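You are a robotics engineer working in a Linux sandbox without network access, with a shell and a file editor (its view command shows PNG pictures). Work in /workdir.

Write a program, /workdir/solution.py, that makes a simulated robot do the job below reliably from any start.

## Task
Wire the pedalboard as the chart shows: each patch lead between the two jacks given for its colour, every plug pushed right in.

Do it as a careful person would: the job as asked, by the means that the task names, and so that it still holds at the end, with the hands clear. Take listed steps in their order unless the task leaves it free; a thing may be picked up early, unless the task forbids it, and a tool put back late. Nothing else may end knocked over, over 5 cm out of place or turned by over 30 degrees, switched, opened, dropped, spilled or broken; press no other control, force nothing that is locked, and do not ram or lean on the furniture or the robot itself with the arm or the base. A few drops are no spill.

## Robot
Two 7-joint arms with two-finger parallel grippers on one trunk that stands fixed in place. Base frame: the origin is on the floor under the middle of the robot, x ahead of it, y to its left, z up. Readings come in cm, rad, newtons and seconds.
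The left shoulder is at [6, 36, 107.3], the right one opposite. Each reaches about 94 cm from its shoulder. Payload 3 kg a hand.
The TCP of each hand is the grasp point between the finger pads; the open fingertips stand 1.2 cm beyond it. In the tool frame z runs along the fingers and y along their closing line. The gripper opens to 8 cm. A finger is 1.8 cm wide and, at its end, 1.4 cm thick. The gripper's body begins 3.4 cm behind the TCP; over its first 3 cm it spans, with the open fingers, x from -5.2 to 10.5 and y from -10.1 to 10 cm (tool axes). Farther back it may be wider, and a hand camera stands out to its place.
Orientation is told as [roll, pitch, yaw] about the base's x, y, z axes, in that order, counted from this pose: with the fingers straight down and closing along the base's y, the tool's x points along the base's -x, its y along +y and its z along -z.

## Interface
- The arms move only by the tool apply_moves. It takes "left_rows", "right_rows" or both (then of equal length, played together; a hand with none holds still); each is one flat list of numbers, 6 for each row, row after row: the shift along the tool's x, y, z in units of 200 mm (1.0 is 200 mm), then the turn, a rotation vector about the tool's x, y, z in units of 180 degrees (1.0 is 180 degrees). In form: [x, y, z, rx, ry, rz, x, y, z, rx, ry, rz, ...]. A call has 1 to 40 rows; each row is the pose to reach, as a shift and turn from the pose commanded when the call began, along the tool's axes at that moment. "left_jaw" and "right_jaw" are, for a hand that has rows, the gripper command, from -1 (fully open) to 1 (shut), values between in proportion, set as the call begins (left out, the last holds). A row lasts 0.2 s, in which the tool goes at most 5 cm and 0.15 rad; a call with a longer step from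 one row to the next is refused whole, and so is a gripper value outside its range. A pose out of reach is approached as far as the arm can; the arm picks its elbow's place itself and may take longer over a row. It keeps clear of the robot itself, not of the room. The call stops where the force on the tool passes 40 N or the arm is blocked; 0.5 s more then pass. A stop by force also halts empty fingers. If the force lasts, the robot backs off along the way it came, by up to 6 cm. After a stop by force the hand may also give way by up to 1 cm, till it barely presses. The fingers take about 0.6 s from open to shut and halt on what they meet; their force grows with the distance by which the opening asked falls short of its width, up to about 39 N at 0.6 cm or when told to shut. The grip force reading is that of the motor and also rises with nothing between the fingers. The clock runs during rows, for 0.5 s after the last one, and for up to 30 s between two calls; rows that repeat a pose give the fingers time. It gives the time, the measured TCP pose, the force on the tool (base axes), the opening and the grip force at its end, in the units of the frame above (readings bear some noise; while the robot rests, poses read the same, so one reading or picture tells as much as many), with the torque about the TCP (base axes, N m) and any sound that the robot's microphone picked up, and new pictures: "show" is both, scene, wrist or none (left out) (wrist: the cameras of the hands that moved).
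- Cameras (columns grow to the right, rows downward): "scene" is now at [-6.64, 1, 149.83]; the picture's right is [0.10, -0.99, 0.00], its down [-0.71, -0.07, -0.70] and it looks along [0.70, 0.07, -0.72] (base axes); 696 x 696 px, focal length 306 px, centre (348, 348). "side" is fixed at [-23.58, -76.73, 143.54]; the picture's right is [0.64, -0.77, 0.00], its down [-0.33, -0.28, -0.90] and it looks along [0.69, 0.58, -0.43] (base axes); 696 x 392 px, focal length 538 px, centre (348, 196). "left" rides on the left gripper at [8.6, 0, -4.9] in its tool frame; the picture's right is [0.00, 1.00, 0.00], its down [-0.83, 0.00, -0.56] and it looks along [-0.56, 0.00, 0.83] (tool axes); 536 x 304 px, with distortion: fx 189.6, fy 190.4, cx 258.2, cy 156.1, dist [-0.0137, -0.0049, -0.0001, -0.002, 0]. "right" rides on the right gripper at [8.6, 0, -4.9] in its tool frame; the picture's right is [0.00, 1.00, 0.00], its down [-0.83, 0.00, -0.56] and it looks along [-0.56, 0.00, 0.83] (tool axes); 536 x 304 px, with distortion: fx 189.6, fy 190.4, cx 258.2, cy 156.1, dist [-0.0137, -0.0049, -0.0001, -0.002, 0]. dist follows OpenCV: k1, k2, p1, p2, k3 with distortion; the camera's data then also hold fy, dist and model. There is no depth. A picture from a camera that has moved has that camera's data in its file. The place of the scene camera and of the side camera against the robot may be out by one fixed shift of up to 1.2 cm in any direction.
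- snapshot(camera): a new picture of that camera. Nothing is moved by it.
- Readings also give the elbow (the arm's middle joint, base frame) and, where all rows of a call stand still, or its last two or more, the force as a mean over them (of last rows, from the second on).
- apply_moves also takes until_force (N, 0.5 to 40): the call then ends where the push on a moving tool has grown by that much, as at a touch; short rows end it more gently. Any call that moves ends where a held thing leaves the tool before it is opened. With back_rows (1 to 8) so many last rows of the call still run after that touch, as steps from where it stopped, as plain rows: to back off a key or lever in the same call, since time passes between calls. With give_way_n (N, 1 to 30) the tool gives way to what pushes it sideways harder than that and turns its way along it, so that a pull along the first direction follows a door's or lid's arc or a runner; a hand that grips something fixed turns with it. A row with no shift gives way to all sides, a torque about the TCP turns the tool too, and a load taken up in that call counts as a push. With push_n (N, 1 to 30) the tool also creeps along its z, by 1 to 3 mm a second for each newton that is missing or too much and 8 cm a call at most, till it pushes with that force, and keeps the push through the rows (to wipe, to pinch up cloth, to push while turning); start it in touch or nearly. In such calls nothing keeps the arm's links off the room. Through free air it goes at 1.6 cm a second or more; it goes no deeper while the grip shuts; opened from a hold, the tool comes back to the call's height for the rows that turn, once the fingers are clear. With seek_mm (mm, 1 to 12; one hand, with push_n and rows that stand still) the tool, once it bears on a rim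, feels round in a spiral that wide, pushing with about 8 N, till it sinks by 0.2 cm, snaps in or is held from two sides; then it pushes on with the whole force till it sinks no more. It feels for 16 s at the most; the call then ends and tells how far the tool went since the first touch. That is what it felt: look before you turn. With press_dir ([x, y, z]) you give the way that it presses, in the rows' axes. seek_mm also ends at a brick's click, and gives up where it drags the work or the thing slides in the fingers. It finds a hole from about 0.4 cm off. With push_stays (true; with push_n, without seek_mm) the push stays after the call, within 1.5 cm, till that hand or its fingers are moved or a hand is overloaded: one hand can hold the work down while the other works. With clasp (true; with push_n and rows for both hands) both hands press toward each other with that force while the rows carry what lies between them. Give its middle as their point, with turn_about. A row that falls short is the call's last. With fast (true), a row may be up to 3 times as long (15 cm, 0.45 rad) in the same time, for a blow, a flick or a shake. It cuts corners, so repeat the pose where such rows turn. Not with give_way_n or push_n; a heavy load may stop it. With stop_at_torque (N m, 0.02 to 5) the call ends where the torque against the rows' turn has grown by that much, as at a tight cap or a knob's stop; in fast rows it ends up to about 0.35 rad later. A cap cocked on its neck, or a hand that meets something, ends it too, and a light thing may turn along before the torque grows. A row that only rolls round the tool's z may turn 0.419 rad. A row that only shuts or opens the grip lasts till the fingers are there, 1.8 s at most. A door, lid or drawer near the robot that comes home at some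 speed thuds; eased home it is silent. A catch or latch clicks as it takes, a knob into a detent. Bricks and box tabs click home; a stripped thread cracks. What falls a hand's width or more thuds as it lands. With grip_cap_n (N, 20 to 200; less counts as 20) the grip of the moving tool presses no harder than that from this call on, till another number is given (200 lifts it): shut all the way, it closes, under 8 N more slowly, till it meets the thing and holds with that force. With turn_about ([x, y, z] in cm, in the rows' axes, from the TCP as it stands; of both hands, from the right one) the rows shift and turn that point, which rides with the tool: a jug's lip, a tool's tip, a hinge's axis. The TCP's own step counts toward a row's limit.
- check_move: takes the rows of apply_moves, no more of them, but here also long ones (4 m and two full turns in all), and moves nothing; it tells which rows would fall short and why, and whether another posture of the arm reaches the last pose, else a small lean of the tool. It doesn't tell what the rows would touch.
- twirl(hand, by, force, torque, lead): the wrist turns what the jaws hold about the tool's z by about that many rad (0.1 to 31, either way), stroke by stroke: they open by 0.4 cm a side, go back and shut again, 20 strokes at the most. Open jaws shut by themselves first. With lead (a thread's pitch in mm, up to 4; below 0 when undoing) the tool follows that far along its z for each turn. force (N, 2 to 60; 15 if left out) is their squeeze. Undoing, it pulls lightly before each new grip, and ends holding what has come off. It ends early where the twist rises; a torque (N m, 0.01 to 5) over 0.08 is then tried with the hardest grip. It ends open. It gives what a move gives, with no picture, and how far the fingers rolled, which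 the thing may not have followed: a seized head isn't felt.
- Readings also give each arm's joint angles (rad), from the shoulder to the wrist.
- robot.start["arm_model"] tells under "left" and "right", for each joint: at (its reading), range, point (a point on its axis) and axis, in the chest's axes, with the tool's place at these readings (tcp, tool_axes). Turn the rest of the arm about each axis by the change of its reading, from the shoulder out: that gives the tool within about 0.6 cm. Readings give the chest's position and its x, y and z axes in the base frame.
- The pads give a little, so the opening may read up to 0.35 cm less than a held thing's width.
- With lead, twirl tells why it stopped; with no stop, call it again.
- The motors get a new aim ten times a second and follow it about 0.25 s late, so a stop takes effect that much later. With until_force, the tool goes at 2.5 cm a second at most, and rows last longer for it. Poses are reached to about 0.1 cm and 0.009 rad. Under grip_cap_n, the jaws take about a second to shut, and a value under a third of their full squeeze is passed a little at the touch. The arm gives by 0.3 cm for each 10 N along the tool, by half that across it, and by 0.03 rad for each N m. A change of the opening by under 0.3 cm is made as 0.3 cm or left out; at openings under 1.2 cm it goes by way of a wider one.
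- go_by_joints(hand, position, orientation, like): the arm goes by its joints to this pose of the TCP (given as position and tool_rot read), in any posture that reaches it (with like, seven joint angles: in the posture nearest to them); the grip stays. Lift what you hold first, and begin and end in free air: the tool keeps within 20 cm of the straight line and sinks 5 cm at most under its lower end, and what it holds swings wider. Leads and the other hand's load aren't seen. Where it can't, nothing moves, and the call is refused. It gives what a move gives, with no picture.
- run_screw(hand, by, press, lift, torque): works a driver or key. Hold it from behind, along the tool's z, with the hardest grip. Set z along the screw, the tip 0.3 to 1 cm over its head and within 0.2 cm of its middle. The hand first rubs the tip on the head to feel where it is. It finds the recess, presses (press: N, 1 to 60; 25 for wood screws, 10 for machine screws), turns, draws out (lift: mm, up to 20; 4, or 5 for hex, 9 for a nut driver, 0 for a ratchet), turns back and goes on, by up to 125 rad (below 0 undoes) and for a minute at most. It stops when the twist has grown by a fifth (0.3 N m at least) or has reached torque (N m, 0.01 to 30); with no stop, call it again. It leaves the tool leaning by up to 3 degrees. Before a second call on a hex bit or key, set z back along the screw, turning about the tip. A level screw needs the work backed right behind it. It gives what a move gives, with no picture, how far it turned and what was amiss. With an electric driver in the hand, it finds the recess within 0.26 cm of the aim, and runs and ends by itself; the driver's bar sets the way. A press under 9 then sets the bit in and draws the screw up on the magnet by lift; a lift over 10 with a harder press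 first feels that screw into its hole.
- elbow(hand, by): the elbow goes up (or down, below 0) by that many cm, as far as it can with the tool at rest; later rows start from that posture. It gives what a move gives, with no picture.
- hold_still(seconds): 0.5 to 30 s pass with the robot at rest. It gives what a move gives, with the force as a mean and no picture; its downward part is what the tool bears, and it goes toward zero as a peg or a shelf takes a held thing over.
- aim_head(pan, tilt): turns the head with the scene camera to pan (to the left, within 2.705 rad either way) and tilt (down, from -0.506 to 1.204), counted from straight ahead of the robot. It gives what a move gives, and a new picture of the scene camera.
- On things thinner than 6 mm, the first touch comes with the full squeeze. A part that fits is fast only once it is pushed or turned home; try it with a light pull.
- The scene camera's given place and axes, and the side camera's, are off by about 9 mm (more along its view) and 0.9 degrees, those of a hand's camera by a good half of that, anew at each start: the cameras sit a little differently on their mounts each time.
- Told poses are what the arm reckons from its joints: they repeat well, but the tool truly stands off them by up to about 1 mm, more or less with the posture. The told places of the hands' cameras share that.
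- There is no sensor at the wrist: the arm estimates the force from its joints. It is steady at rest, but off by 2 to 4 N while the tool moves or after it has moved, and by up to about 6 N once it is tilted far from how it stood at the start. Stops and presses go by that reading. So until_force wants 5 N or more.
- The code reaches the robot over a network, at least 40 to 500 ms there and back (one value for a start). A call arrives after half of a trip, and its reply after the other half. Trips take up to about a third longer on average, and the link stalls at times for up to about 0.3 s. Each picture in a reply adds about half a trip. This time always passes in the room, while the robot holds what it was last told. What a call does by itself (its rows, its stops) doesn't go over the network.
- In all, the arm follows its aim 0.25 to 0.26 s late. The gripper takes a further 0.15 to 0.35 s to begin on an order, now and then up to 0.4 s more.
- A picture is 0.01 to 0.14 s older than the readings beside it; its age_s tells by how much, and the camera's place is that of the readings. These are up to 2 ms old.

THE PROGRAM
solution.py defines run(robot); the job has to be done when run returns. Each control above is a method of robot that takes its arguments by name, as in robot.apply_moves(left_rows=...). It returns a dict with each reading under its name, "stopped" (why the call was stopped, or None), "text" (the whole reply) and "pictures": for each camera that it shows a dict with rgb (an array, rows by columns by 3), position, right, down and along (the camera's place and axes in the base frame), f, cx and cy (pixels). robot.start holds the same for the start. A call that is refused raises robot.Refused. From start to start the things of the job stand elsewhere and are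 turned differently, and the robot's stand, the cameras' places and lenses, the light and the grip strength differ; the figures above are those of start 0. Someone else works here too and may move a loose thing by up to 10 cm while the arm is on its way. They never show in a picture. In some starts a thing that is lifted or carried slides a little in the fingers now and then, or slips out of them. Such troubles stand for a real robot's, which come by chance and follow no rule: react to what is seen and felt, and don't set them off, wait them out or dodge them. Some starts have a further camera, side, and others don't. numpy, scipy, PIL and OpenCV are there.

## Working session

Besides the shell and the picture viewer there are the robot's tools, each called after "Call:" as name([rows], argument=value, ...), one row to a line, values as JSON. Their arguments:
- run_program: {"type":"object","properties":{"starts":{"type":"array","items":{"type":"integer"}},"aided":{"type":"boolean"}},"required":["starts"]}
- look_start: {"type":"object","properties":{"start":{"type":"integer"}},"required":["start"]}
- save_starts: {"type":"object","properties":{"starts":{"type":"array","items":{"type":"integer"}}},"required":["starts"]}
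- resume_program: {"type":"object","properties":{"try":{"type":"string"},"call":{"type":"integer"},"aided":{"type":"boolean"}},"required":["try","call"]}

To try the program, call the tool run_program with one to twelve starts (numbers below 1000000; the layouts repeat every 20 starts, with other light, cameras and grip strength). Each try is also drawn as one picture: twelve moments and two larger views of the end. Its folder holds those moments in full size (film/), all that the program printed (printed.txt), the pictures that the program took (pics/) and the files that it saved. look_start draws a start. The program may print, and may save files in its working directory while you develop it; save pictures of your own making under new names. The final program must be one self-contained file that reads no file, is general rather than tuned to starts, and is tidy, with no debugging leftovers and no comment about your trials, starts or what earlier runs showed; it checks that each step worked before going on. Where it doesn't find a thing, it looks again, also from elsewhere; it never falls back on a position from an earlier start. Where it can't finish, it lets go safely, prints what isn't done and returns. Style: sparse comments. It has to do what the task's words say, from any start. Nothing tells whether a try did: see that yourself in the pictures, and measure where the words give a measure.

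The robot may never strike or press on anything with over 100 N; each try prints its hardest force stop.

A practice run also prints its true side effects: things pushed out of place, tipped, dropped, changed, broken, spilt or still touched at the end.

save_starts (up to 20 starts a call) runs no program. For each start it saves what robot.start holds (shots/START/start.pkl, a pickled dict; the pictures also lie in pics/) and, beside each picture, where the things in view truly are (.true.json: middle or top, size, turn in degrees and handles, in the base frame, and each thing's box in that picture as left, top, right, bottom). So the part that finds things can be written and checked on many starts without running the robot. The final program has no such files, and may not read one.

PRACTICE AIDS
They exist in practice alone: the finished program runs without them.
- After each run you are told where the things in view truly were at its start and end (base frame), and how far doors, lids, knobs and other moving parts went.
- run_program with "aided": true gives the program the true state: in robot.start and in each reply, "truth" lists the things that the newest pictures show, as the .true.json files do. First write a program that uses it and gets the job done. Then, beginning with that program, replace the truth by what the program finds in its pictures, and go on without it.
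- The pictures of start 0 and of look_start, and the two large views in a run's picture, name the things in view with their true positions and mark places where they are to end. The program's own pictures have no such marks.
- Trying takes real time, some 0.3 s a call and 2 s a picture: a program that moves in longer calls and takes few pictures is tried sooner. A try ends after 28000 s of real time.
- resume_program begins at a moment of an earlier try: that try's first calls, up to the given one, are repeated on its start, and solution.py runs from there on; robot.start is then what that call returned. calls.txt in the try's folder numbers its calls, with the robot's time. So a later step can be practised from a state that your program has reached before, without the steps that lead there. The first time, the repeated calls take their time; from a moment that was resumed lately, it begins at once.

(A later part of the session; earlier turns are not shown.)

Call:
run_program(starts=[3,13,7,14], aided=true)

```text
start 3: the program ran to its end; ended at 62 s after 45 calls; force stops 0; side effects: rig yellow lead b is still touched; picture: runs/010_start3/film.png
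truly, at the start (base frame, cm): red patch lead middle [61.7, -12.5, 76.2]; red jack plug middle [73.7, -10.8, 76.6], turned -90.0 degrees; red jack plug middle [73.7, -14.2, 76.6], turned -90.0 degrees; yellow patch lead middle [61.7, 1.9, 76.2]; yellow jack plug middle [73.7, 3.6, 76.6], turned -90.0 degrees; yellow jack plug middle [73.7, 0.2, 76.6], turned -90.0 degrees; blue patch lead middle [61.7, -26.9, 76.2]; blue jack plug middle [73.7, -25.2, 76.6], turned -90.0 degrees; blue jack plug middle [73.7, -28.6, 76.6], turned -90.0 degrees; green patch lead middle [61.7, -5.3, 76.2]; green jack plug middle [73.7, -3.6, 76.6], turned -90.0 degrees; green jack plug middle [73.7, -7.0, 76.6], turned -90.0 degrees; white patch lead middle [61.7, -19.7, 76.2]; white jack plug middle [73.7, -18.0, 76.6], turned -90.0 degrees; white jack plug middle [73.7, -21.4, 76.6], turned -90.0 degrees; pedalboard middle [72.8, 33.0, 80.1], turned -90.0 degrees
truly, at the end (base frame, cm): red patch lead middle [61.7, -12.5, 76.2]; red jack plug middle [73.7, -10.8, 76.6], turned -90.0 degrees; red jack plug middle [73.7, -14.2, 76.6], turned -90.0 degrees; yellow patch lead middle [56.8, 38.6, 78.1]; yellow jack plug middle [62.1, 18.7, 76.6], turned 25.0 degrees; yellow jack plug middle [62.1, 53.8, 80.3], turned -91.0 degrees; blue patch lead middle [61.7, -26.9, 76.2]; blue jack plug middle [73.7, -25.2, 76.6], turned -90.0 degrees; blue jack plug middle [73.7, -28.7, 76.6], turned -90.0 degrees; green patch lead middle [61.7, -5.3, 76.2]; green jack plug middle [73.7, -3.6, 76.6], turned -90.0 degrees; green jack plug middle [73.7, -7.0, 76.6], turned -90.0 degrees; white patch lead middle [61.7, -19.7, 76.2]; white jack plug middle [73.7, -18.0, 76.6], turned -90.0 degrees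; white jack plug middle [73.7, -21.4, 76.6], turned -90.0 degrees; wiring board middle [66.7, 33.0, 75.4], turned -90.0 degrees
1798415732.307253 1798416043.5906346

start 13: the program ran to its end; ended at 67 s after 47 calls; force stops 0; side effects: rig yellow lead b is still touched; picture: runs/010_start13/film.png
truly, at the start (base frame, cm): red patch lead middle [61.7, -17.5, 76.2]; red jack plug middle [73.7, -15.8, 76.6], turned -90.0 degrees; red jack plug middle [73.7, -19.2, 76.6], turned -90.0 degrees; yellow patch lead middle [61.7, -3.1, 76.2]; yellow jack plug middle [73.7, -1.4, 76.6], turned -90.0 degrees; yellow jack plug middle [73.7, -4.8, 76.6], turned -90.0 degrees; blue patch lead middle [61.7, -31.9, 76.2]; blue jack plug middle [73.7, -30.2, 76.6], turned -90.0 degrees; blue jack plug middle [73.7, -33.6, 76.6], turned -90.0 degrees; green patch lead middle [61.7, -10.3, 76.2]; green jack plug middle [73.7, -8.6, 76.6], turned -90.0 degrees; green jack plug middle [73.7, -12.0, 76.6], turned -90.0 degrees; white patch lead middle [61.7, -24.7, 76.2]; white jack plug middle [73.7, -23.0, 76.6], turned -90.0 degrees; white jack plug middle [73.7, -26.4, 76.6], turned -90.0 degrees; pedalboard middle [72.8, 28.0, 80.1], turned -90.0 degrees
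truly, at the end (base frame, cm): red patch lead middle [61.7, -17.5, 76.2]; red jack plug middle [73.7, -15.8, 76.6], turned -90.0 degrees; red jack plug middle [73.7, -19.2, 76.6], turned -90.0 degrees; yellow patch lead middle [60.4, 33.9, 77.5]; yellow jack plug middle [63.0, 13.7, 76.6], turned -164.0 degrees; yellow jack plug middle [63.6, 48.7, 80.3], turned -88.0 degrees; blue patch lead middle [61.7, -31.9, 76.2]; blue jack plug middle [73.7, -30.2, 76.6], turned -90.0 degrees; blue jack plug middle [73.7, -33.7, 76.6], turned -90.0 degrees; green patch lead middle [61.7, -10.3, 76.2]; green jack plug middle [73.7, -8.6, 76.6], turned -90.0 degrees; green jack plug middle [73.7, -12.0, 76.6], turned -90.0 degrees; white patch lead middle [61.7, -24.7, 76.2]; white jack plug middle [73.7, -23.0, 76.6], turned -90.0 degrees; white jack plug middle [73.7, -26.4, 76.6], turned -90.0 degrees; wiring board middle [66.7, 28.0, 75.4], turned -90.0 degrees
1798415732.9332256 1798416062.8574767

start 7: the program ran to its end; ended at 73 s after 57 calls; force stops 0; side effects: rig yellow lead b is still touched; picture: runs/010_start7/film.png
truly, at the start (base frame, cm): red patch lead middle [56.7, -22.5, 76.2]; red jack plug middle [68.7, -20.8, 76.6], turned -90.0 degrees; red jack plug middle [68.7, -24.3, 76.6], turned -90.0 degrees; yellow patch lead middle [56.7, -8.1, 76.2]; yellow jack plug middle [68.7, -6.4, 76.6], turned -90.0 degrees; yellow jack plug middle [68.7, -9.9, 76.6], turned -90.0 degrees; blue patch lead middle [56.7, -37.0, 76.2]; blue jack plug middle [68.7, -35.2, 76.6], turned -90.0 degrees; blue jack plug middle [68.7, -38.7, 76.6], turned -90.0 degrees; green patch lead middle [56.7, -15.3, 76.2]; green jack plug middle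 [68.7, -13.6, 76.6], turned -90.0 degrees; green jack plug middle [68.7, -17.1, 76.6], turned -90.0 degrees; white patch lead middle [56.7, -29.7, 76.2]; white jack plug middle [68.7, -28.0, 76.6], turned -90.0 degrees; white jack plug middle [68.7, -31.5, 76.6], turned -90.0 degrees; pedalboard middle [67.8, 23.0, 80.1], turned -90.0 degrees
truly, at the end (base frame, cm): red patch lead middle [56.7, -22.5, 76.2]; red jack plug middle [68.7, -20.8, 76.6], turned -90.0 degrees; red jack plug middle [68.7, -24.3, 76.6], turned -90.0 degrees; yellow patch lead middle [54.1, 28.5, 78.1]; yellow jack plug middle [58.7, 8.3, 76.6], turned -155.0 degrees; yellow jack plug middle [58.3, 43.8, 80.3], turned -90.0 degrees; blue patch lead middle [56.7, -37.0, 76.2]; blue jack plug middle [68.7, -35.2, 76.6], turned -90.0 degrees; blue jack plug middle [68.7, -38.7, 76.6], turned -90.0 degrees; green patch lead middle [56.7, -15.3, 76.2]; green jack plug middle [68.7, -13.6, 76.6], turned -90.0 degrees; green jack plug middle [68.7, -17.1, 76.6], turned -90.0 degrees; white patch lead middle [56.7, -29.7, 76.2]; white jack plug middle [68.7, -28.0, 76.6], turned -90.0 degrees; white jack plug middle [68.7, -31.5, 76.6], turned -90.0 degrees; wiring board middle [61.7, 23.0, 75.4], turned -90.0 degrees
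1798415732.1827822 1798416085.5563693

start 14: the program ran to its end; ended at 78 s after 58 calls; force stops 0; side effects: rig yellow lead b is still touched; picture: runs/010_start14/film.png
truly, at the start (base frame, cm): red patch lead middle [61.7, -22.5, 76.2]; red jack plug middle [73.7, -20.8, 76.6], turned -90.0 degrees; red jack plug middle [73.7, -24.3, 76.6], turned -90.0 degrees; yellow patch lead middle [61.7, -8.1, 76.2]; yellow jack plug middle [73.7, -6.4, 76.6], turned -90.0 degrees; yellow jack plug middle [73.7, -9.9, 76.6], turned -90.0 degrees; blue patch lead middle [61.7, -37.0, 76.2]; blue jack plug middle [73.7, -35.2, 76.6], turned -90.0 degrees; blue jack plug middle [73.7, -38.7, 76.6], turned -90.0 degrees; green patch lead middle [61.7, -15.3, 76.2]; green jack plug middle [73.7, -13.6, 76.6], turned -90.0 degrees; green jack plug middle [73.7, -17.1, 76.6], turned -90.0 degrees; white patch lead middle [61.7, -29.7, 76.2]; white jack plug middle [73.7, -28.0, 76.6], turned -90.0 degrees; white jack plug middle [73.7, -31.5, 76.6], turned -90.0 degrees; pedalboard middle [72.8, 23.0, 80.1], turned -90.0 degrees
truly, at the end (base frame, cm): red patch lead middle [61.7, -22.5, 76.2]; red jack plug middle [73.7, -20.8, 76.6], turned -90.0 degrees; red jack plug middle [73.7, -24.3, 76.6], turned -90.0 degrees; yellow patch lead middle [59.7, 29.5, 77.4]; yellow jack plug middle [63.2, 9.8, 76.6], turned -157.0 degrees; yellow jack plug middle [63.2, 43.8, 80.2], turned -90.0 degrees; blue patch lead middle [61.7, -37.0, 76.2]; blue jack plug middle [73.7, -35.2, 76.6], turned -90.0 degrees; blue jack plug middle [73.7, -38.7, 76.6], turned -90.0 degrees; green patch lead middle [61.7, -15.3, 76.2]; green jack plug middle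 [73.7, -13.6, 76.6], turned -90.0 degrees; green jack plug middle [73.7, -17.1, 76.6], turned -90.0 degrees; white patch lead middle [61.7, -29.7, 76.2]; white jack plug middle [73.7, -28.0, 76.6], turned -90.0 degrees; white jack plug middle [73.7, -31.5, 76.6], turned -90.0 degrees; wiring board middle [66.7, 23.0, 75.4], turned -90.0 degrees
1798415732.1684713 1798416126.8436458
```

```bash
cd /workdir; for f in runs/010_*/log.txt; do echo $f; grep -E "JACK|PROF" $f | sed 's/None//; s/   PROF//' | awk '/JACK/{print; next} {print}' | cut -c1-150; done | head -170
```

```text
runs/010_start13/log.txt
JACK 8 [([72.6, 4.4, 76.6], -97.0, 90), ([65.5, 15.8, 80.2], -90.0, 91)] [([66.5, 28.0, 75.4], -90.0)]
 [-3.49 -0.01 -0.04] [-6.1, -0.4, 0.1]
 [-3.22 -0.01 -0.08] [-10.4, -0.1, 1.4] 
 [-2.92 -0.02 -0.08] [-12.0, -0.7, 3.0] 
 [-2.82 -0.05 -0.04] [-19.1, -0.2, 4.1] 
JACK 7 [([72.5, 4.7, 76.6], 74.0, 90), ([65.6, 21.7, 80.3], -90.0, 91)] [([66.5, 28.0, 75.4], -90.0)]
 [-3.49 -0.01 -0.06] [-4.1, 0.3, -0.4]
 [-3.3  -0.04 -0.06] [-8.1, 1.5, 1.2] 
 [-2.95 -0.05 -0.06] [-10.0, 3.0, -1.5] 
 [-2.79 -0.05 -0.04] [-17.8, 1.9, 0.6] 
 [-2.63 -0.05 -0.03] [-24.8, 2.5, 3.8] 
JACK 1 [([62.0, 17.3, 76.6], 26.0, 90), ([65.6, 50.2, 80.2], -90.0, 91)] [([66.5, 28.0, 75.4], -90.0)]
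 [-3.45 -0.01 -0.01] [-5.1, -0.3, 0.6]
 [-3.24  0.   -0.07] [-8.7, -0.3, 1.3] 
 [-2.92 -0.01 -0.07] [-8.0, -1.3, -0.1] 
 [-2.81  0.   -0.06] [-15.7, -1.4, 3.7] 
 [-2.63  0.01 -0.06] [-20.6, -1.9, 6.5] 
JACK 0 [([62.9, 18.7, 76.6], -164.0, 90), ([67.3, 54.0, 80.3], -91.0, 90)] []
 [-3.37  0.01 -0.02] [-4.9, -1.2, 0.4]
 [-3.07 -0.02 -0.02] [-6.3, -1.0, 1.3] 
 [-2.68 -0.03 -0.02] [-6.4, -2.1, 0.0] 
 [-2.58  0.    0.01] [-12.9, -4.6, 1.4] 
 [-2.47  0.03  0.02] [-17.8, -4.6, 2.7] 
 [-2.07  0.06  0.  ] [-18.0, -2.8, 2.8] 
 [-1.81  0.07  0.  ] [-17.3, -2.4, 1.9] 
 [-1.44  0.12  0.01] [-18.7, -0.8, 3.4] 
 [-0.88  0.19  0.01] [-14.2, 2.0, 2.9] 
runs/010_start14/log.txt
JACK 8 [([72.9, 4.5, 76.6], -97.0, 90), ([66.8, 15.7, 80.3], -90.0, 90)] [([66.5, 23.0, 75.4], -90.0)]
 [-3.37 -0.    0.  ] [-4.4, 1.5, 0.4]
 [-3.01 -0.02 -0.01] [-3.4, 1.2, 0.5] 
 [-2.79 -0.03 -0.01] [-6.8, 2.4, 1.3] 
 [-2.54 -0.04  0.02] [-9.9, 3.3, 1.4] 
 [-2.16 -0.03  0.03] [-9.3, 2.6, 1.4] 
 [-1.77 -0.03  0.04] [-11.4, 2.3, 1.9] snap
 [-1.63 -0.02  0.02] [-15.5, 2.4, 2.5] 
 [-1.45 -0.06  0.02] [-21.2, 2.2, 3.8] 
JACK 7 [([72.8, 4.8, 76.6], 74.0, 91), ([66.8, 21.6, 80.3], -90.0, 90)] [([66.6, 23.0, 75.4], -90.0)]
 [-3.36 -0.04 -0.01] [-3.6, 0.5, -1.7]
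 [-2.98 -0.03 -0.01] [-4.9, 1.7, -0.9] 
 [-2.62 -0.03 -0.02] [-7.5, 2.8, 0.0] 
 [-2.47 -0.04 -0.01] [-11.1, 3.8, 1.4] 
 [-2.06 -0.04  0.01] [-11.3, 3.0, 1.4] 
 [-1.76 -0.03  0.01] [-10.9, 1.8, 2.1] 
 [-1.47 -0.05  0.01] [-13.3, 1.6, 2.1] snap
 [-1.44 -0.07  0.02] [-23.4, 3.3, 4.1] 
JACK 1 [([61.2, 18.9, 76.6], 22.0, 91), ([66.9, 50.2, 80.3], -90.0, 91)] [([66.6, 23.0, 75.4], -90.0)]
 [-3.54 -0.01 -0.16] [-10.5, -1.5, -1.8]
 [-3.26 -0.01 -0.08] [-13.0, -0.5, 0.6] 
 [-2.91 -0.02 -0.04] [-8.9, -0.5, 0.8] 
 [-2.76 -0.03 -0.01] [-16.6, -0.1, 3.6] 
 [-2.41 -0.05  0.04] [-17.9, 0.0, 7.0] 
 [-2.02 -0.03  0.03] [-17.9, 1.4, 7.0] 
 [-1.65 -0.03  0.06] [-17.0, 0.6, 5.6] 
 [-1.32 -0.02  0.03] [-17.2, 0.1, 6.3] snap
 [-1.23 -0.02  0.05] [-24.4, 0.5, 7.9] 
JACK 0 [([63.3, 19.8, 76.6], -157.0, 90), ([67.0, 53.8, 80.3], -90.0, 91)] [([66.7, 23.0, 75.4], -90.0)]
 [-3.32 -0.02 -0.02] [-2.4, 2.9, -0.1]
 [-3.11 -0.03 -0.02] [-7.1, 2.5, 1.4] 
 [-2.77 -0.06 -0.02] [-8.6, 3.0, 1.0] 
 [-2.57 -0.04  0.  ] [-10.6, 3.1, 0.1] 
 [-2.33 -0.04  0.04] [-15.3, 2.8, 3.0] 
 [-1.97 -0.03  0.07] [-17.9, 0.3, 5.8] 
 [-1.66 -0.05  0.06] [-17.7, 0.6, 5.0] 
 [-1.27 -0.05  0.05] [-18.3, 1.7, 5.3] 
 [-1.06 -0.05  0.09] [-20.4, 1.4, 6.1] snap
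runs/010_start3/log.txt
JACK 8 [([71.3, 4.2, 76.6], -98.0, 90), ([65.6, 15.7, 80.2], -90.0, 91)] [([66.5, 33.0, 75.4], -90.0)]
 [-3.66  0.02 -0.11] [-9.1, 1.4, 0.7]
 [-3.49  0.   -0.1 ] [-15.8, 2.7, 1.6] 
 [-2.98  0.01 -0.01] [-14.2, 2.6, 5.0] 
 [-2.86  0.01  0.01] [-17.3, 3.0, 4.8] 
 [-2.58 -0.01  0.03] [-21.2, 3.8, 6.4] 
JACK 7 [([70.9, 4.5, 76.6], 68.0, 90), ([65.5, 21.7, 80.2], -90.0, 91)] [([66.5, 33.0, 75.4], -90.0)]
 [-3.5   0.04 -0.08] [-6.3, 0.7, 0.0]
 [-3.37  0.03 -0.04] [-12.4, 0.8, 2.3] 
 [-3.    0.04  0.01] [-12.5, 0.4, 2.9] 
 [-2.66  0.03  0.04] [-14.2, 0.7, 2.9] 
 [-2.62  0.03  0.06] [-21.3, 1.7, 5.4] 
JACK 1 [([61.2, 18.2, 76.6], 26.0, 91), ([65.6, 50.2, 80.3], -90.0, 91)] [([66.6, 33.0, 75.4], -90.0)]
 [-3.53  0.03  0.  ] [-7.8, -1.4, 1.8]
 [-3.33  0.05  0.04] [-13.7, -1.9, 3.1] 
 [-2.98  0.04  0.05] [-13.0, -1.8, 3.1] 
 [-2.75  0.03  0.06] [-17.5, -2.2, 4.5] 
 [-2.54  0.05  0.11] [-20.1, -1.0, 4.9] 
JACK 0 [([62.1, 18.7, 76.6], 26.0, 90), ([65.8, 53.8, 80.2], -91.0, 91)] [([66.6, 33.0, 75.4], -90.0)]
 [-3.42  0.04  0.02] [-3.2, 0.1, 0.4]
 [-3.31  0.07 -0.01] [-9.6, -1.1, 1.8] 
 [-3.15  0.07  0.02] [-16.0, -1.4, 4.0] 
 [-2.65  0.06  0.05] [-13.7, -1.0, 2.0] 
 [-2.52  0.05  0.07] [-18.3, -1.8, 3.9] 
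 [-2.29  0.09  0.07] [-21.6, -2.1, 6.6] 
runs/010_start7/log.txt
JACK 8 [([72.1, 4.5, 76.6], -98.0, 90), ([66.8, 15.7, 80.3], -90.0, 90)] [([61.5, 23.0, 75.4], -90.0)]
 [-3.36 -0.   -0.03] [-3.6, -2.2, 1.7]
 [-3.01 -0.   -0.01] [-3.5, -2.0, 0.9] 
 [-2.78  0.01 -0.03] [-6.5, -0.8, 1.7] 
 [-2.52  0.01 -0.01] [-8.8, -0.4, 2.3] 
 [-2.11 -0.01 -0.03] [-7.8, -1.0, 1.6] 
 [-1.81 -0.01 -0.03] [-8.6, -0.3, 3.4] 
 [-1.65 -0.01 -0.02] [-14.3, 0.8, 4.9] snap
 [-1.5  -0.06 -0.01] [-19.9, 2.0, 6.3] 
JACK 7 [([71.8, 4.9, 76.6], 72.0, 90), ([66.8, 21.6, 80.3], -90.0, 90)] [([61.5, 23.0, 75.4], -90.0)]
 [-3.37  0.01 -0.03] [-2.9, -1.8, -0.2]
 [-3.02 -0.02 -0.02] [-3.4, -1.5, 0.5] 
 [-2.72 -0.03 -0.03] [-5.8, -1.0, 1.2] 
 [-2.55 -0.03 -0.01] [-10.3, -0.4, 2.6] 
 [-2.15 -0.05 -0.02] [-8.9, 0.4, 2.3] 
 [-1.89 -0.03  0.  ] [-9.0, 0.6, 2.0] 
 [-1.55 -0.03  0.  ] [-9.7, 0.4, 1.7] snap
 [-1.54 -0.06  0.  ] [-21.2, 1.8, 4.9] 
JACK 1 [([62.6, 17.7, 76.7], 25.0, 92), ([66.8, 50.2, 80.3], -90.0, 90)] [([61.6, 23.0, 75.4], -90.0)]
 [-3.42 -0.05  0.01] [-3.0, -2.1, 1.3]
 [-2.97 -0.05  0.  ] [-2.7, -2.4, 1.1] 
 [-2.77 -0.07 -0.02] [-5.6, -1.6, 2.2] 
 [-2.52 -0.06  0.  ] [-8.6, -1.3, 3.1] 
 [-2.23 -0.05  0.  ] [-10.1, -1.6, 2.6] 
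 [-1.82 -0.03 -0.01] [-9.6, -2.9, 2.3] 
 [-1.59 -0.04 -0.02] [-13.0, -3.4, 3.8] snap
 [-1.54 -0.04 -0.02] [-20.3, -3.5, 5.5] 
JACK 0 [([63.7, 18.2, 76.6], -155.0, 90), ([67.1, 53.8, 80.3], -90.0, 90)] [([61.7, 23.0, 75.4], -90.0)]
 [-3.35 -0.01  0.01] [-3.4, -1.3, 1.5]
 [-3.08 -0.03 -0.01] [-3.8, 0.0, 1.6] 
 [-2.71 -0.02 -0.01] [-4.9, -0.8, 1.5] 
 [-2.55 -0.02 -0.01] [-8.7, -1.6, 2.2] 
 [-2.25 -0.02  0.  ] [-8.9, -2.3, 1.7] 
 [-1.85 -0.02 -0.01] [-8.5, -2.6, 2.5] 
 [-1.49 -0.05  0.01] [-8.1, -2.6, 2.5] snap
 [-1.46 -0.05  0.01] [-17.5, -2.7, 5.0] 
 [-1.19  0.02  0.01] [-19.5, -1.7, 7.0] 
```

```bash
cd /workdir; ls; ls dev runs; cat dev/lib0.py dev/lib1.py; cat dev/e8.py; nproc; free -g
```

```text
dev
pics
runs
shots
solution.py
start0
v
dev:
e1.py
e2.py
e3.py
e4.py
e5.py
e6.py
e7.py
e8.py
geo.py
kin.py
lib0.py
lib1.py
sheet.py
t1.py
t2.py

runs:
002_start1
003_start3
004_start3
005_start3
006_start3
007_start1
007_start13
007_start3
008_start3
009_start3
010_start13
010_start14
010_start3
010_start7
import numpy as np, pickle, cv2, time
from scipy.spatial.transform import Rotation as Rot
R0=np.diag([-1.,1,-1])
def ori(tilt,yaw=0,roll=0):
    return Rot.from_euler('z',yaw,degrees=True).as_matrix()@Rot.from_euler('x',roll,degrees=True).as_matrix()@Rot.from_euler('y',-tilt,degrees=True).as_matrix()@R0
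LOG=open('log.txt','w')
def log(*a): print(*a,file=LOG,flush=True)
class Bot:
    def __init__(s,robot):
        s.r=robot;s.st=dict(robot.start);s.log=[]
    def pose(s,h):
        return np.array(s.st[h+'_position']),Rot.from_euler('xyz',s.st[h+'_tool_rot']).as_matrix()@R0
    def take(s,r,tag=None):
        s.st.update(r)
        if r.get('pictures'):
            s.log.append((tag,{k:v for k,v in r.items() if k!='text'}))
        return r
    def rows(s,h,p,R,step=4.,n=None):
        p0,Rc=s.pose(h)
        d=Rc.T@(np.array(p)-p0);w=Rot.from_matrix(Rc.T@R).as_rotvec()
        n=n or max(1,int(np.ceil(max(np.linalg.norm(d)/step,np.linalg.norm(w)/0.13))))
        return [float(v) for k in range(1,n+1) for v in np.r_[d*k/n/20,w*k/n/np.pi]]
    def move(s,h,p,R=None,jaw=None,step=4.,tag=None,hold=0,**kw):
        R=s.pose(h)[1] if R is None else R
        rows=s.rows(h,p,R,step);rows+=rows[-6:]*hold
        kw[h+'_rows']=rows
        if jaw is not None: kw[h+'_jaw']=1-jaw/4
        r=s.take(s.r.apply_moves(**kw),tag)
        log(f"{r['clock']:.1f}",tag,h,np.round(p,2),'->',r[h+'_position'],r[h+'_tool_rot'],'F',r[h+'_wrist_force'],'w',r[h+'_grip_width'],r[h+'_gripper_force'],r['stopped'],{k:v for k,v in r.items() if 'sound' in k})
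        return r
    def path(s,h,pts,R,speed=3.,**kw):
        p0,Rc=s.pose(h);P=np.array([p0]+[np.array(p,float) for p in pts])
        d=np.r_[0,np.cumsum(np.linalg.norm(np.diff(P,axis=0),axis=1))]
        n=int(np.ceil(d[-1]/speed*1.5))+1;t=np.arange(1,n+1)/n;t=t*t*(3-2*t)
        w=Rot.from_matrix(Rc.T@R).as_rotvec();rows=[]
        for u in t:
            q=np.array([np.interp(u*d[-1],d,P[:,i]) for i in range(3)])
            rows+=[float(v) for v in np.r_[Rc.T@(q-p0)/20,w*u/np.pi]]
        rows+=rows[-6:]*kw.pop('hold',0)
        r=s.take(s.r.apply_moves(**{h+'_rows':rows},**kw))
        log(f"{r['clock']:.1f}",'path',r[h+'_position'],r['stopped'],r[h+'_grip_width'])
        return r
    def grip(s,h,w,**kw):
        kw[h+'_rows']=[0.]*6*kw.pop('n',5);kw[h+'_jaw']=1-w/4
        tag=kw.pop('tag',None)
        r=s.take(s.r.apply_moves(**kw),tag)
        log(f"{r['clock']:.1f}",'grip',h,w,'->',r[h+'_position'],'F',r[h+'_wrist_force'],'w',r[h+'_grip_width'],r[h+'_gripper_force'],r['stopped'])
        return r
    def snap(s,c,tag=None):
        return s.take(s.r.snapshot(camera=c),tag)
    def save(s):
        pickle.dump(s.log,open('log.pkl','wb'))
def plugs(r):
    return [(t['name'].split()[0],t['centre'],t['yaw'],t['tilt']) for t in r.get('truth',[]) if 'plug' in t['name']]
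class Aid(Bot):
    def __init__(s,robot):
        super().__init__(robot)
        t=[x for x in robot.start['truth'] if x['name']=='pedalboard'][0]
        s.off=np.array([t['centre'][0]-72.8,t['centre'][1]-33.0,0])
        s.seen={}
    def P(s,x,y,z): return np.array([x,y,z])+s.off
    def jack(s,k): return s.P(67,33+9.5*(2-k//2)+(1.8 if k%2==0 else -1.8),80.3)
    def find(s,col,h='left',cam='scene'):
        r=s.snap(cam)
        out=[]
        cs=[np.array(t['corners']) for t in r['truth'] if t['name']==col+' patch lead']
        for c,p,yaw,tilt in plugs(r):
            if c==col:
                p=np.array(p);hd=np.nan
                if cs:
                    k=np.abs(np.linalg.norm(cs[0]-p,axis=1)-3.15);d=p-cs[0][k.argmin()]
                    if k.min()<0.4: hd=round(float(np.degrees(np.arctan2(d[1],d[0]))))
                out.append((p,hd,tilt))
        print('FIND',s.st['left_position'],col,[(np.round(p-s.off,1).tolist(),y,t) for p,y,t in out])
        return out
    def pick(s,h,pl,yaw=None,roll=0,w=2.1,back=1.25):
        p,ya,_=pl;d=np.array([np.cos(np.radians(ya)),np.sin(np.radians(ya)),0])
        yaw=ya if yaw is None else yaw
        g=p-back*d+[0,0,0.82]
        q,R=s.pose(h)
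        if q[2]<86: s.move(h,[q[0],q[1],87],R)
        s.move(h,[g[0],g[1],87],ori(15,yaw,roll),jaw=w)
        s.move(h,g+[0,0,2.5],ori(15,yaw,roll),hold=1,show='wrist',tag='over')
        s.move(h,g,ori(15,yaw,roll),step=1,until_force=8)
        return s.grip(h,0)
    def put(s,h,p,yaw=0):
        s.move(h,[p[0],p[1],80],ori(15,yaw),step=3)
        s.move(h,[p[0],p[1],77.5],ori(15,yaw),step=1,until_force=8)
        s.grip(h,2.6)
        s.move(h,[p[0],p[1],87],ori(15,yaw))
    def insert(s,k):
        j=s.jack(k)+[0,0,0.84];h='left'
        s.move(h,j+[-6,0,4],ori(15),step=3)
        s.move(h,j+[-5.4,0,0],ori(15),step=2,hold=1)
        s.move(h,j+[-5.2,0,0],ori(15),step=2,hold=1,show='wrist',tag='pre')
        r=s.move(h,j+[-0.7,0,0],ori(15),step=0.4,until_force=26);print(r.get('heard'))
        s.grip(h,2.1)
        q,R=s.pose(h)
        s.move(h,q+[-0.5,0,7],show='wrist',tag='post')
def run(robot):
    b=Aid(robot);P=b.P;h='left';R=ori(15);t0=time.time()
    def prof(k):
        j=b.jack(k)+[0,0,0.84]
        b.path(h,[j+[-5.8,0,0]],R,speed=4,hold=1)
        b.move(h,j+[-5.2,0,0],R,hold=1,show='wrist',tag='pre')
        r=b.move(h,j+[-3.3,0,0],R,step=0.7,hold=1)
        out=[(r['left_position'],r['left_wrist_force'])];Rc=b.pose(h)[1]
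        for i in range(8):
            rows=[float(v) for u in (0.5,1) for v in np.r_[Rc.T@[0.35*u,0,0]/20,0,0,0]]
            r=b.take(robot.apply_moves(left_rows=rows))
            out.append((r['left_position'],r['left_wrist_force'],r.get('heard')))
            if r['stopped'] or r['left_wrist_force'][0]<-19: break
        r=b.snap('left')
        log('JACK',k,[ (np.round(np.array(p)-b.off,1).tolist(),y,t) for c,p,y,t in plugs(r) if c=='yellow'],[(t['centre'],t['yaw']) for t in r['truth'] if 'board' in t['name']])
        for o in out: log('   PROF',np.round(np.array(o[0])-j,2),*o[1:])
        q,_=b.pose(h)
        rows=[float(v) for u in range(1,7) for v in np.r_[Rc.T@[-0.75*u,0,0]/20,0,0,0]]
        b.take(robot.apply_moves(left_rows=rows))
    try:
        b.move('right',[45,-55,105],ori(0))
        b.move(h,P(60,10,100),R)
        b.pick(h,(P(73.7,0.2,76.6),0,90),roll=4)
        b.path(h,[P(70,0,86),P(60,4,88)],R,speed=4)
        prof(8);prof(7)
        b.path(h,[P(60,25,98),P(60,45,98)],R,speed=4)
        prof(1);prof(0)
        print(t0,time.time())
    finally:
        b.save()
2
               total        used        free      shared  buff/cache   available
Mem:               3           0           3           0           0           3
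Swap:              0           0           0
```

```bash
cd /workdir; cat dev/geo.py dev/kin.py dev/t2.py dev/sheet.py
```

```text
import numpy as np, cv2, pickle
from scipy.spatial.transform import Rotation as Rot
from scipy.optimize import least_squares
R0=np.diag([-1.,1,-1])
class Cam:
    def __init__(s,pic,corr=None):
        s.rgb=pic['rgb'];s.p=np.array(pic['position'],float);s.R=np.array([pic['right'],pic['down'],pic['along']],float).T
        s.K=np.array([[pic['f'],0,pic['cx']],[0,pic.get('fy',pic['f']),pic['cy']],[0,0,1.]]);s.d=np.array(pic.get('dist',np.zeros(5)),float)
        if corr is not None:
            s.p=s.p+s.R@corr[:3];s.R=s.R@Rot.from_rotvec(corr[3:6]).as_matrix()
    def proj(s,P):
        P=np.asarray(P,float);q=(P-s.p)@s.R
        x=q[...,0]/q[...,2];y=q[...,1]/q[...,2];r=x*x+y*y;k1,k2,p1,p2,k3=s.d
        g=1+k1*r+k2*r*r+k3*r**3
        return np.stack([s.K[0,0]*(x*g+2*p1*x*y+p2*(r+2*x*x))+s.K[0,2],s.K[1,1]*(y*g+p1*(r+2*y*y)+2*p2*x*y)+s.K[1,2]],-1)
    def ray(s,uv):
        uv=np.asarray(uv,float);n=cv2.undistortPointsIter(uv.reshape(-1,1,2),s.K,s.d,None,None,(3,30,1e-9)).reshape(uv.shape)
        d=np.concatenate([n,np.ones(n.shape[:-1]+(1,))],-1)@s.R.T
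        return d/np.linalg.norm(d,axis=-1,keepdims=True)
    def hit(s,uv,axis,val):
        d=s.ray(uv);return s.p+d*((val-s.p[axis])/d[...,axis])[...,None]
    def rect(s,o,eu,ev,nu,nv):
        P=np.asarray(o,float)+np.arange(nu)[None,:,None]*np.asarray(eu)+np.arange(nv)[:,None,None]*np.asarray(ev)
        m=s.proj(P).astype(np.float32)
        return cv2.remap(s.rgb,m[...,0],m[...,1],cv2.INTER_CUBIC)
def load(run):
    return pickle.load(open(f'/workdir/runs/{run}/log.pkl','rb'))
import numpy as np, pickle
from scipy.spatial.transform import Rotation as Rot
from scipy.optimize import least_squares
R0=np.diag([-1.,1,-1])
def ori(tilt,yaw=0,roll=0):
    return Rot.from_euler('xyz',[roll,-tilt,yaw],degrees=True).as_matrix()@R0
class Arm:
    def __init__(s,m):
        s.at=np.array(m['at']);s.rng=np.array(m['range']);s.pt=np.array(m['point']);s.ax=np.array(m['axis']);s.tcp=np.array(m['tcp']);s.R=np.array(m['tool_axes']).T
    def fk(s,q):
        R=np.eye(3);t=np.zeros(3)
        for i in range(7):
            r=Rot.from_rotvec(s.ax[i]*(q[i]-s.at[i])).as_matrix()
            t=t+R@(s.pt[i]-r@s.pt[i]);R=R@r
        return R@s.tcp+t+[0,0,107.3],R@s.R
    def ik(s,p,R,q0=None):
        q0=s.at if q0 is None else q0
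        def f(q):
            a,b=s.fk(q);return np.r_[a-p,30*Rot.from_matrix(b@R.T).as_rotvec(),0.01*(q-q0)]
        r=least_squares(f,np.clip(q0,s.rng[:,0]+1e-3,s.rng[:,1]-1e-3),bounds=(s.rng[:,0],s.rng[:,1]))
        return r.x,np.linalg.norm(r.fun[:6])
if __name__=='__main__':
    s=pickle.load(open('shots/1/start.pkl','rb'))
    for h in ('left','right'):
        a=Arm(s['arm_model'][h])
        for tilt in (0,15,20):
            out=[]
            for y in range(-50,65,10):
                best=None;q=a.at
                for x in np.arange(40,100,1.):
                    q2,e=a.ik(np.array([x,y,77.3]),ori(tilt),q)
                    if e<0.05: best=x;q=q2
                    else: break
                out.append((y,best))
            print(h,tilt,out)
import sys;sys.path.insert(0,'dev')
from geo import *
L=load('004_start3')[:7]+load('003_start3')[:6]
ys=np.array([33+9.55*(2-k//2)+(1.8 if k%2==0 else -1.8) for k in range(10)])
def find(c,P):
    n=61;s=0.03
    im=c.rect(P+[0,30*s,30*s],[0,-s,0],[0,0,-s],n,n).astype(np.float32).sum(2)
    yy,xx=np.mgrid[-17:18,-17:18]*s;r=np.hypot(xx,yy)
    t=np.clip((r-0.30)/0.08,0,1).astype(np.float32)
    m=cv2.matchTemplate(im,t,cv2.TM_CCOEFF_NORMED,mask=(r<0.48).astype(np.float32))
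    m[~np.isfinite(m)]=0
    j,i=np.unravel_index(m.argmax(),m.shape)
    return P+[0,(13-i)*s,(13-j)*s],m.max()
obs=[]
for v,(t,r) in enumerate(L):
    c=Cam(r['pictures']['left'])
    for k in range(10):
        P=np.array([67.4,ys[k],80.15]);u=c.proj(P)
        if not(5<u[0]<530 and 5<u[1]<298):continue
        Q,sc=find(c,P)
        if sc>0.8: obs.append((v,k,c.proj(Q)))
print(len(obs),np.bincount([o[0] for o in obs]))
def res(x):
    cs=[Cam(r['pictures']['left'],x[:6]) for t,r in L]
    return np.concatenate([cs[v].proj([x[6],x[8+k],x[7]])-u for v,k,u in obs])
r=least_squares(res,np.r_[np.zeros(6),67.4,80.15,ys],loss='soft_l1',f_scale=0.5)
np.set_printoptions(precision=3,suppress=True,linewidth=200)
print(r.x[:3],np.degrees(r.x[3:6]),r.x[6:]);e=r.fun.reshape(-1,2)
for v in range(len(L)):
    m=np.array([o[0]==v for o in obs]);print(v,e[m].mean(0),e[m].std(0))
import sys,cv2,numpy as np
def sheet(files,out,cols=2,s=1.5):
    ims=[cv2.imread(f) if isinstance(f,str) else f for f in files]
    h=max(i.shape[0] for i in ims);w=max(i.shape[1] for i in ims)
    t=[]
    for f,i in zip(files,ims):
        i=cv2.copyMakeBorder(i,0,h-i.shape[0],0,w-i.shape[1],0)
        i=cv2.resize(i,None,fx=s,fy=s,interpolation=cv2.INTER_CUBIC)
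        if isinstance(f,str): cv2.putText(i,f.split('/')[-1],(4,14),0,0.5,(0,255,255),1)
        t.append(i)
    while len(t)%cols: t.append(np.zeros_like(t[0]))
    cv2.imwrite(out,np.vstack([np.hstack(t[k:k+cols]) for k in range(0,len(t),cols)]))
if __name__=='__main__':
    sheet(sys.argv[4:],sys.argv[1],int(sys.argv[2]),float(sys.argv[3]))
```

View /workdir/start0/pics/000_scene.png

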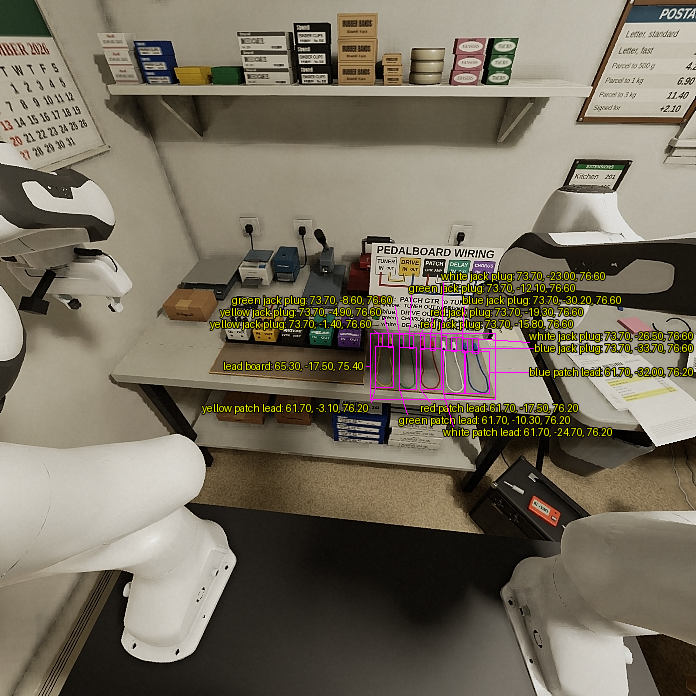

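```bash
cd /workdir; ls shots/3 shots/3/pics; cat shots/3/pics/*scene*.true.json | head -c 5000; ls runs/010_start3 runs/010_start3/pics; grep -E "JACK|PROF" runs/010_start3/log.txt | head -60
```

```text
shots/3:
pics
start.pkl

shots/3/pics:
000_left.json
000_left.png
000_left.true.json
000_right.json
000_right.png
000_right.true.json
000_scene.json
000_scene.png
000_scene.true.json
000_side.json
000_side.png
000_side.true.json
{"time_s": 0.0, "things": [{"name": "red patch lead", "centre": [61.7, -12.5, 76.2], "corners": [[70.6, -14.2, 76.6], [70.6, -10.8, 76.6], [54.7, -10.3, 76.1], [54.7, -13.9, 76.1]], "top_z": 76.6, "box": [381, 326, 400, 364]}, {"name": "red jack plug", "centre": [73.7, -10.8, 76.6], "size": [1.4, 1.4, 6.7], "yaw": -90.0, "tilt": 90, "foot_top_z": [75.9, 77.3], "box": [380, 313, 384, 326]}, {"name": "red jack plug", "centre": [73.7, -14.2, 76.6], "size": [1.4, 1.4, 6.7], "yaw": -90.0, "tilt": 90, "foot_top_z": [75.9, 77.3], "box": [390, 313, 394, 326]}, {"name": "yellow patch lead", "centre": [61.7, 1.9, 76.2], "corners": [[54.3, 0.0, 76.1], [70.6, 0.2, 76.6], [70.6, 3.6, 76.6], [54.4, 3.6, 76.1]], "top_z": 76.6, "box": [337, 325, 354, 365]}, {"name": "yellow jack plug", "centre": [73.7, 3.6, 76.6], "size": [1.4, 1.4, 6.7], "yaw": -90.0, "tilt": 90, "foot_top_z": [75.9, 77.3], "box": [340, 313, 344, 325]}, {"name": "yellow jack plug", "centre": [73.7, 0.2, 76.6], "size": [1.4, 1.4, 6.7], "yaw": -90.0, "tilt": 90, "foot_top_z": [75.9, 77.3]}, {"name": "blue patch lead", "centre": [61.7, -26.9, 76.2], "corners": [[70.6, -28.7, 76.6], [70.6, -25.2, 76.6], [55.0, -25.1, 76.1], [54.4, -28.7, 76.1]], "top_z": 76.6, "box": [423, 326, 445, 364]}, {"name": "blue jack plug", "centre": [73.7, -25.2, 76.6], "size": [1.4, 1.4, 6.7], "yaw": -90.0, "tilt": 90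, "foot_top_z": [75.9, 77.3], "box": [420, 313, 425, 326]}, {"name": "blue jack plug", "centre": [73.7, -28.6, 76.6], "size": [1.4, 1.4, 6.7], "yaw": -90.0, "tilt": 90, "foot_top_z": [75.9, 77.3], "box": [430, 313, 435, 326]}, {"name": "green patch lead", "centre": [61.7, -5.3, 76.2], "corners": [[54.0, -6.6, 76.1], [70.6, -7.0, 76.6], [70.6, -3.6, 76.6], [53.8, -3.9, 76.1]], "top_z": 76.6, "box": [360, 326, 376, 365]}, {"name": "green jack plug", "centre": [73.7, -3.6, 76.6], "size": [1.4, 1.4, 6.7], "yaw": -90.0, "tilt": 90, "foot_top_z": [75.9, 77.3], "box": [360, 313, 364, 326]}, {"name": "green jack plug", "centre": [73.7, -7.0, 76.6], "size": [1.4, 1.4, 6.7], "yaw": -90.0, "tilt": 90, "foot_top_z": [75.9, 77.3], "box": [370, 313, 374, 326]}, {"name": "white patch lead", "centre": [61.7, -19.7, 76.2], "corners": [[54.0, -21.0, 76.1], [70.6, -21.4, 76.6], [70.6, -18.0, 76.6], [53.8, -18.3, 76.1]], "top_z": 76.6, "box": [403, 326, 421, 365]}, {"name": "white jack plug", "centre": [73.7, -18.0, 76.6], "size": [1.4, 1.4, 6.7], "yaw": -90.0, "tilt": 90, "foot_top_z": [75.9, 77.3], "box": [400, 313, 405, 326]}, {"name": "white jack plug", "centre": [73.7, -21.4, 76.6], "size": [1.4, 1.4, 6.7], "yaw": -90.0, "tilt": 90, "foot_top_z": [75.9, 77.3], "box": [410, 313, 415, 326]}, {"name": "pedalboard", "centre": [72.8, 33.0, 80.1], "size": [48.0, 11.6, 8.5], "yaw": -90.0, "tilt": 0, "foot_top_z": [75.9, 84.4], "box": [184, 295, 328, 332]}]}runs/010_start3:
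calls.txt
film
film.png
log.pkl
log.txt
pics
printed.txt
solution.py

runs/010_start3/pics:
000_left.json
000_left.png
000_right.json
000_right.png
000_scene.json
000_scene.png
000_side.json
000_side.png
005_left.json
005_left.png
011_left.json
011_left.png
019_left.json
019_left.png
022_left.json
022_left.png
029_left.json
029_left.png
035_left.json
035_left.png
042_left.json
042_left.png
045_left.json
045_left.png
054_left.json
054_left.png
JACK 8 [([71.3, 4.2, 76.6], -98.0, 90), ([65.6, 15.7, 80.2], -90.0, 91)] [([66.5, 33.0, 75.4], -90.0)]
   PROF [-3.66  0.02 -0.11] [-9.1, 1.4, 0.7]
   PROF [-3.49  0.   -0.1 ] [-15.8, 2.7, 1.6] None
   PROF [-2.98  0.01 -0.01] [-14.2, 2.6, 5.0] None
   PROF [-2.86  0.01  0.01] [-17.3, 3.0, 4.8] None
   PROF [-2.58 -0.01  0.03] [-21.2, 3.8, 6.4] None
JACK 7 [([70.9, 4.5, 76.6], 68.0, 90), ([65.5, 21.7, 80.2], -90.0, 91)] [([66.5, 33.0, 75.4], -90.0)]
   PROF [-3.5   0.04 -0.08] [-6.3, 0.7, 0.0]
   PROF [-3.37  0.03 -0.04] [-12.4, 0.8, 2.3] None
   PROF [-3.    0.04  0.01] [-12.5, 0.4, 2.9] None
   PROF [-2.66  0.03  0.04] [-14.2, 0.7, 2.9] None
   PROF [-2.62  0.03  0.06] [-21.3, 1.7, 5.4] None
JACK 1 [([61.2, 18.2, 76.6], 26.0, 91), ([65.6, 50.2, 80.3], -90.0, 91)] [([66.6, 33.0, 75.4], -90.0)]
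   PROF [-3.53  0.03  0.  ] [-7.8, -1.4, 1.8]
   PROF [-3.33  0.05  0.04] [-13.7, -1.9, 3.1] None
   PROF [-2.98  0.04  0.05] [-13.0, -1.8, 3.1] None
   PROF [-2.75  0.03  0.06] [-17.5, -2.2, 4.5] None
   PROF [-2.54  0.05  0.11] [-20.1, -1.0, 4.9] None
JACK 0 [([62.1, 18.7, 76.6], 26.0, 90), ([65.8, 53.8, 80.2], -91.0, 91)] [([66.6, 33.0, 75.4], -90.0)]
   PROF [-3.42  0.04  0.02] [-3.2, 0.1, 0.4]
   PROF [-3.31  0.07 -0.01] [-9.6, -1.1, 1.8] None
   PROF [-3.15  0.07  0.02] [-16.0, -1.4, 4.0] None
   PROF [-2.65  0.06  0.05] [-13.7, -1.0, 2.0] None
   PROF [-2.52  0.05  0.07] [-18.3, -1.8, 3.9] None
   PROF [-2.29  0.09  0.07] [-21.6, -2.1, 6.6] None
```

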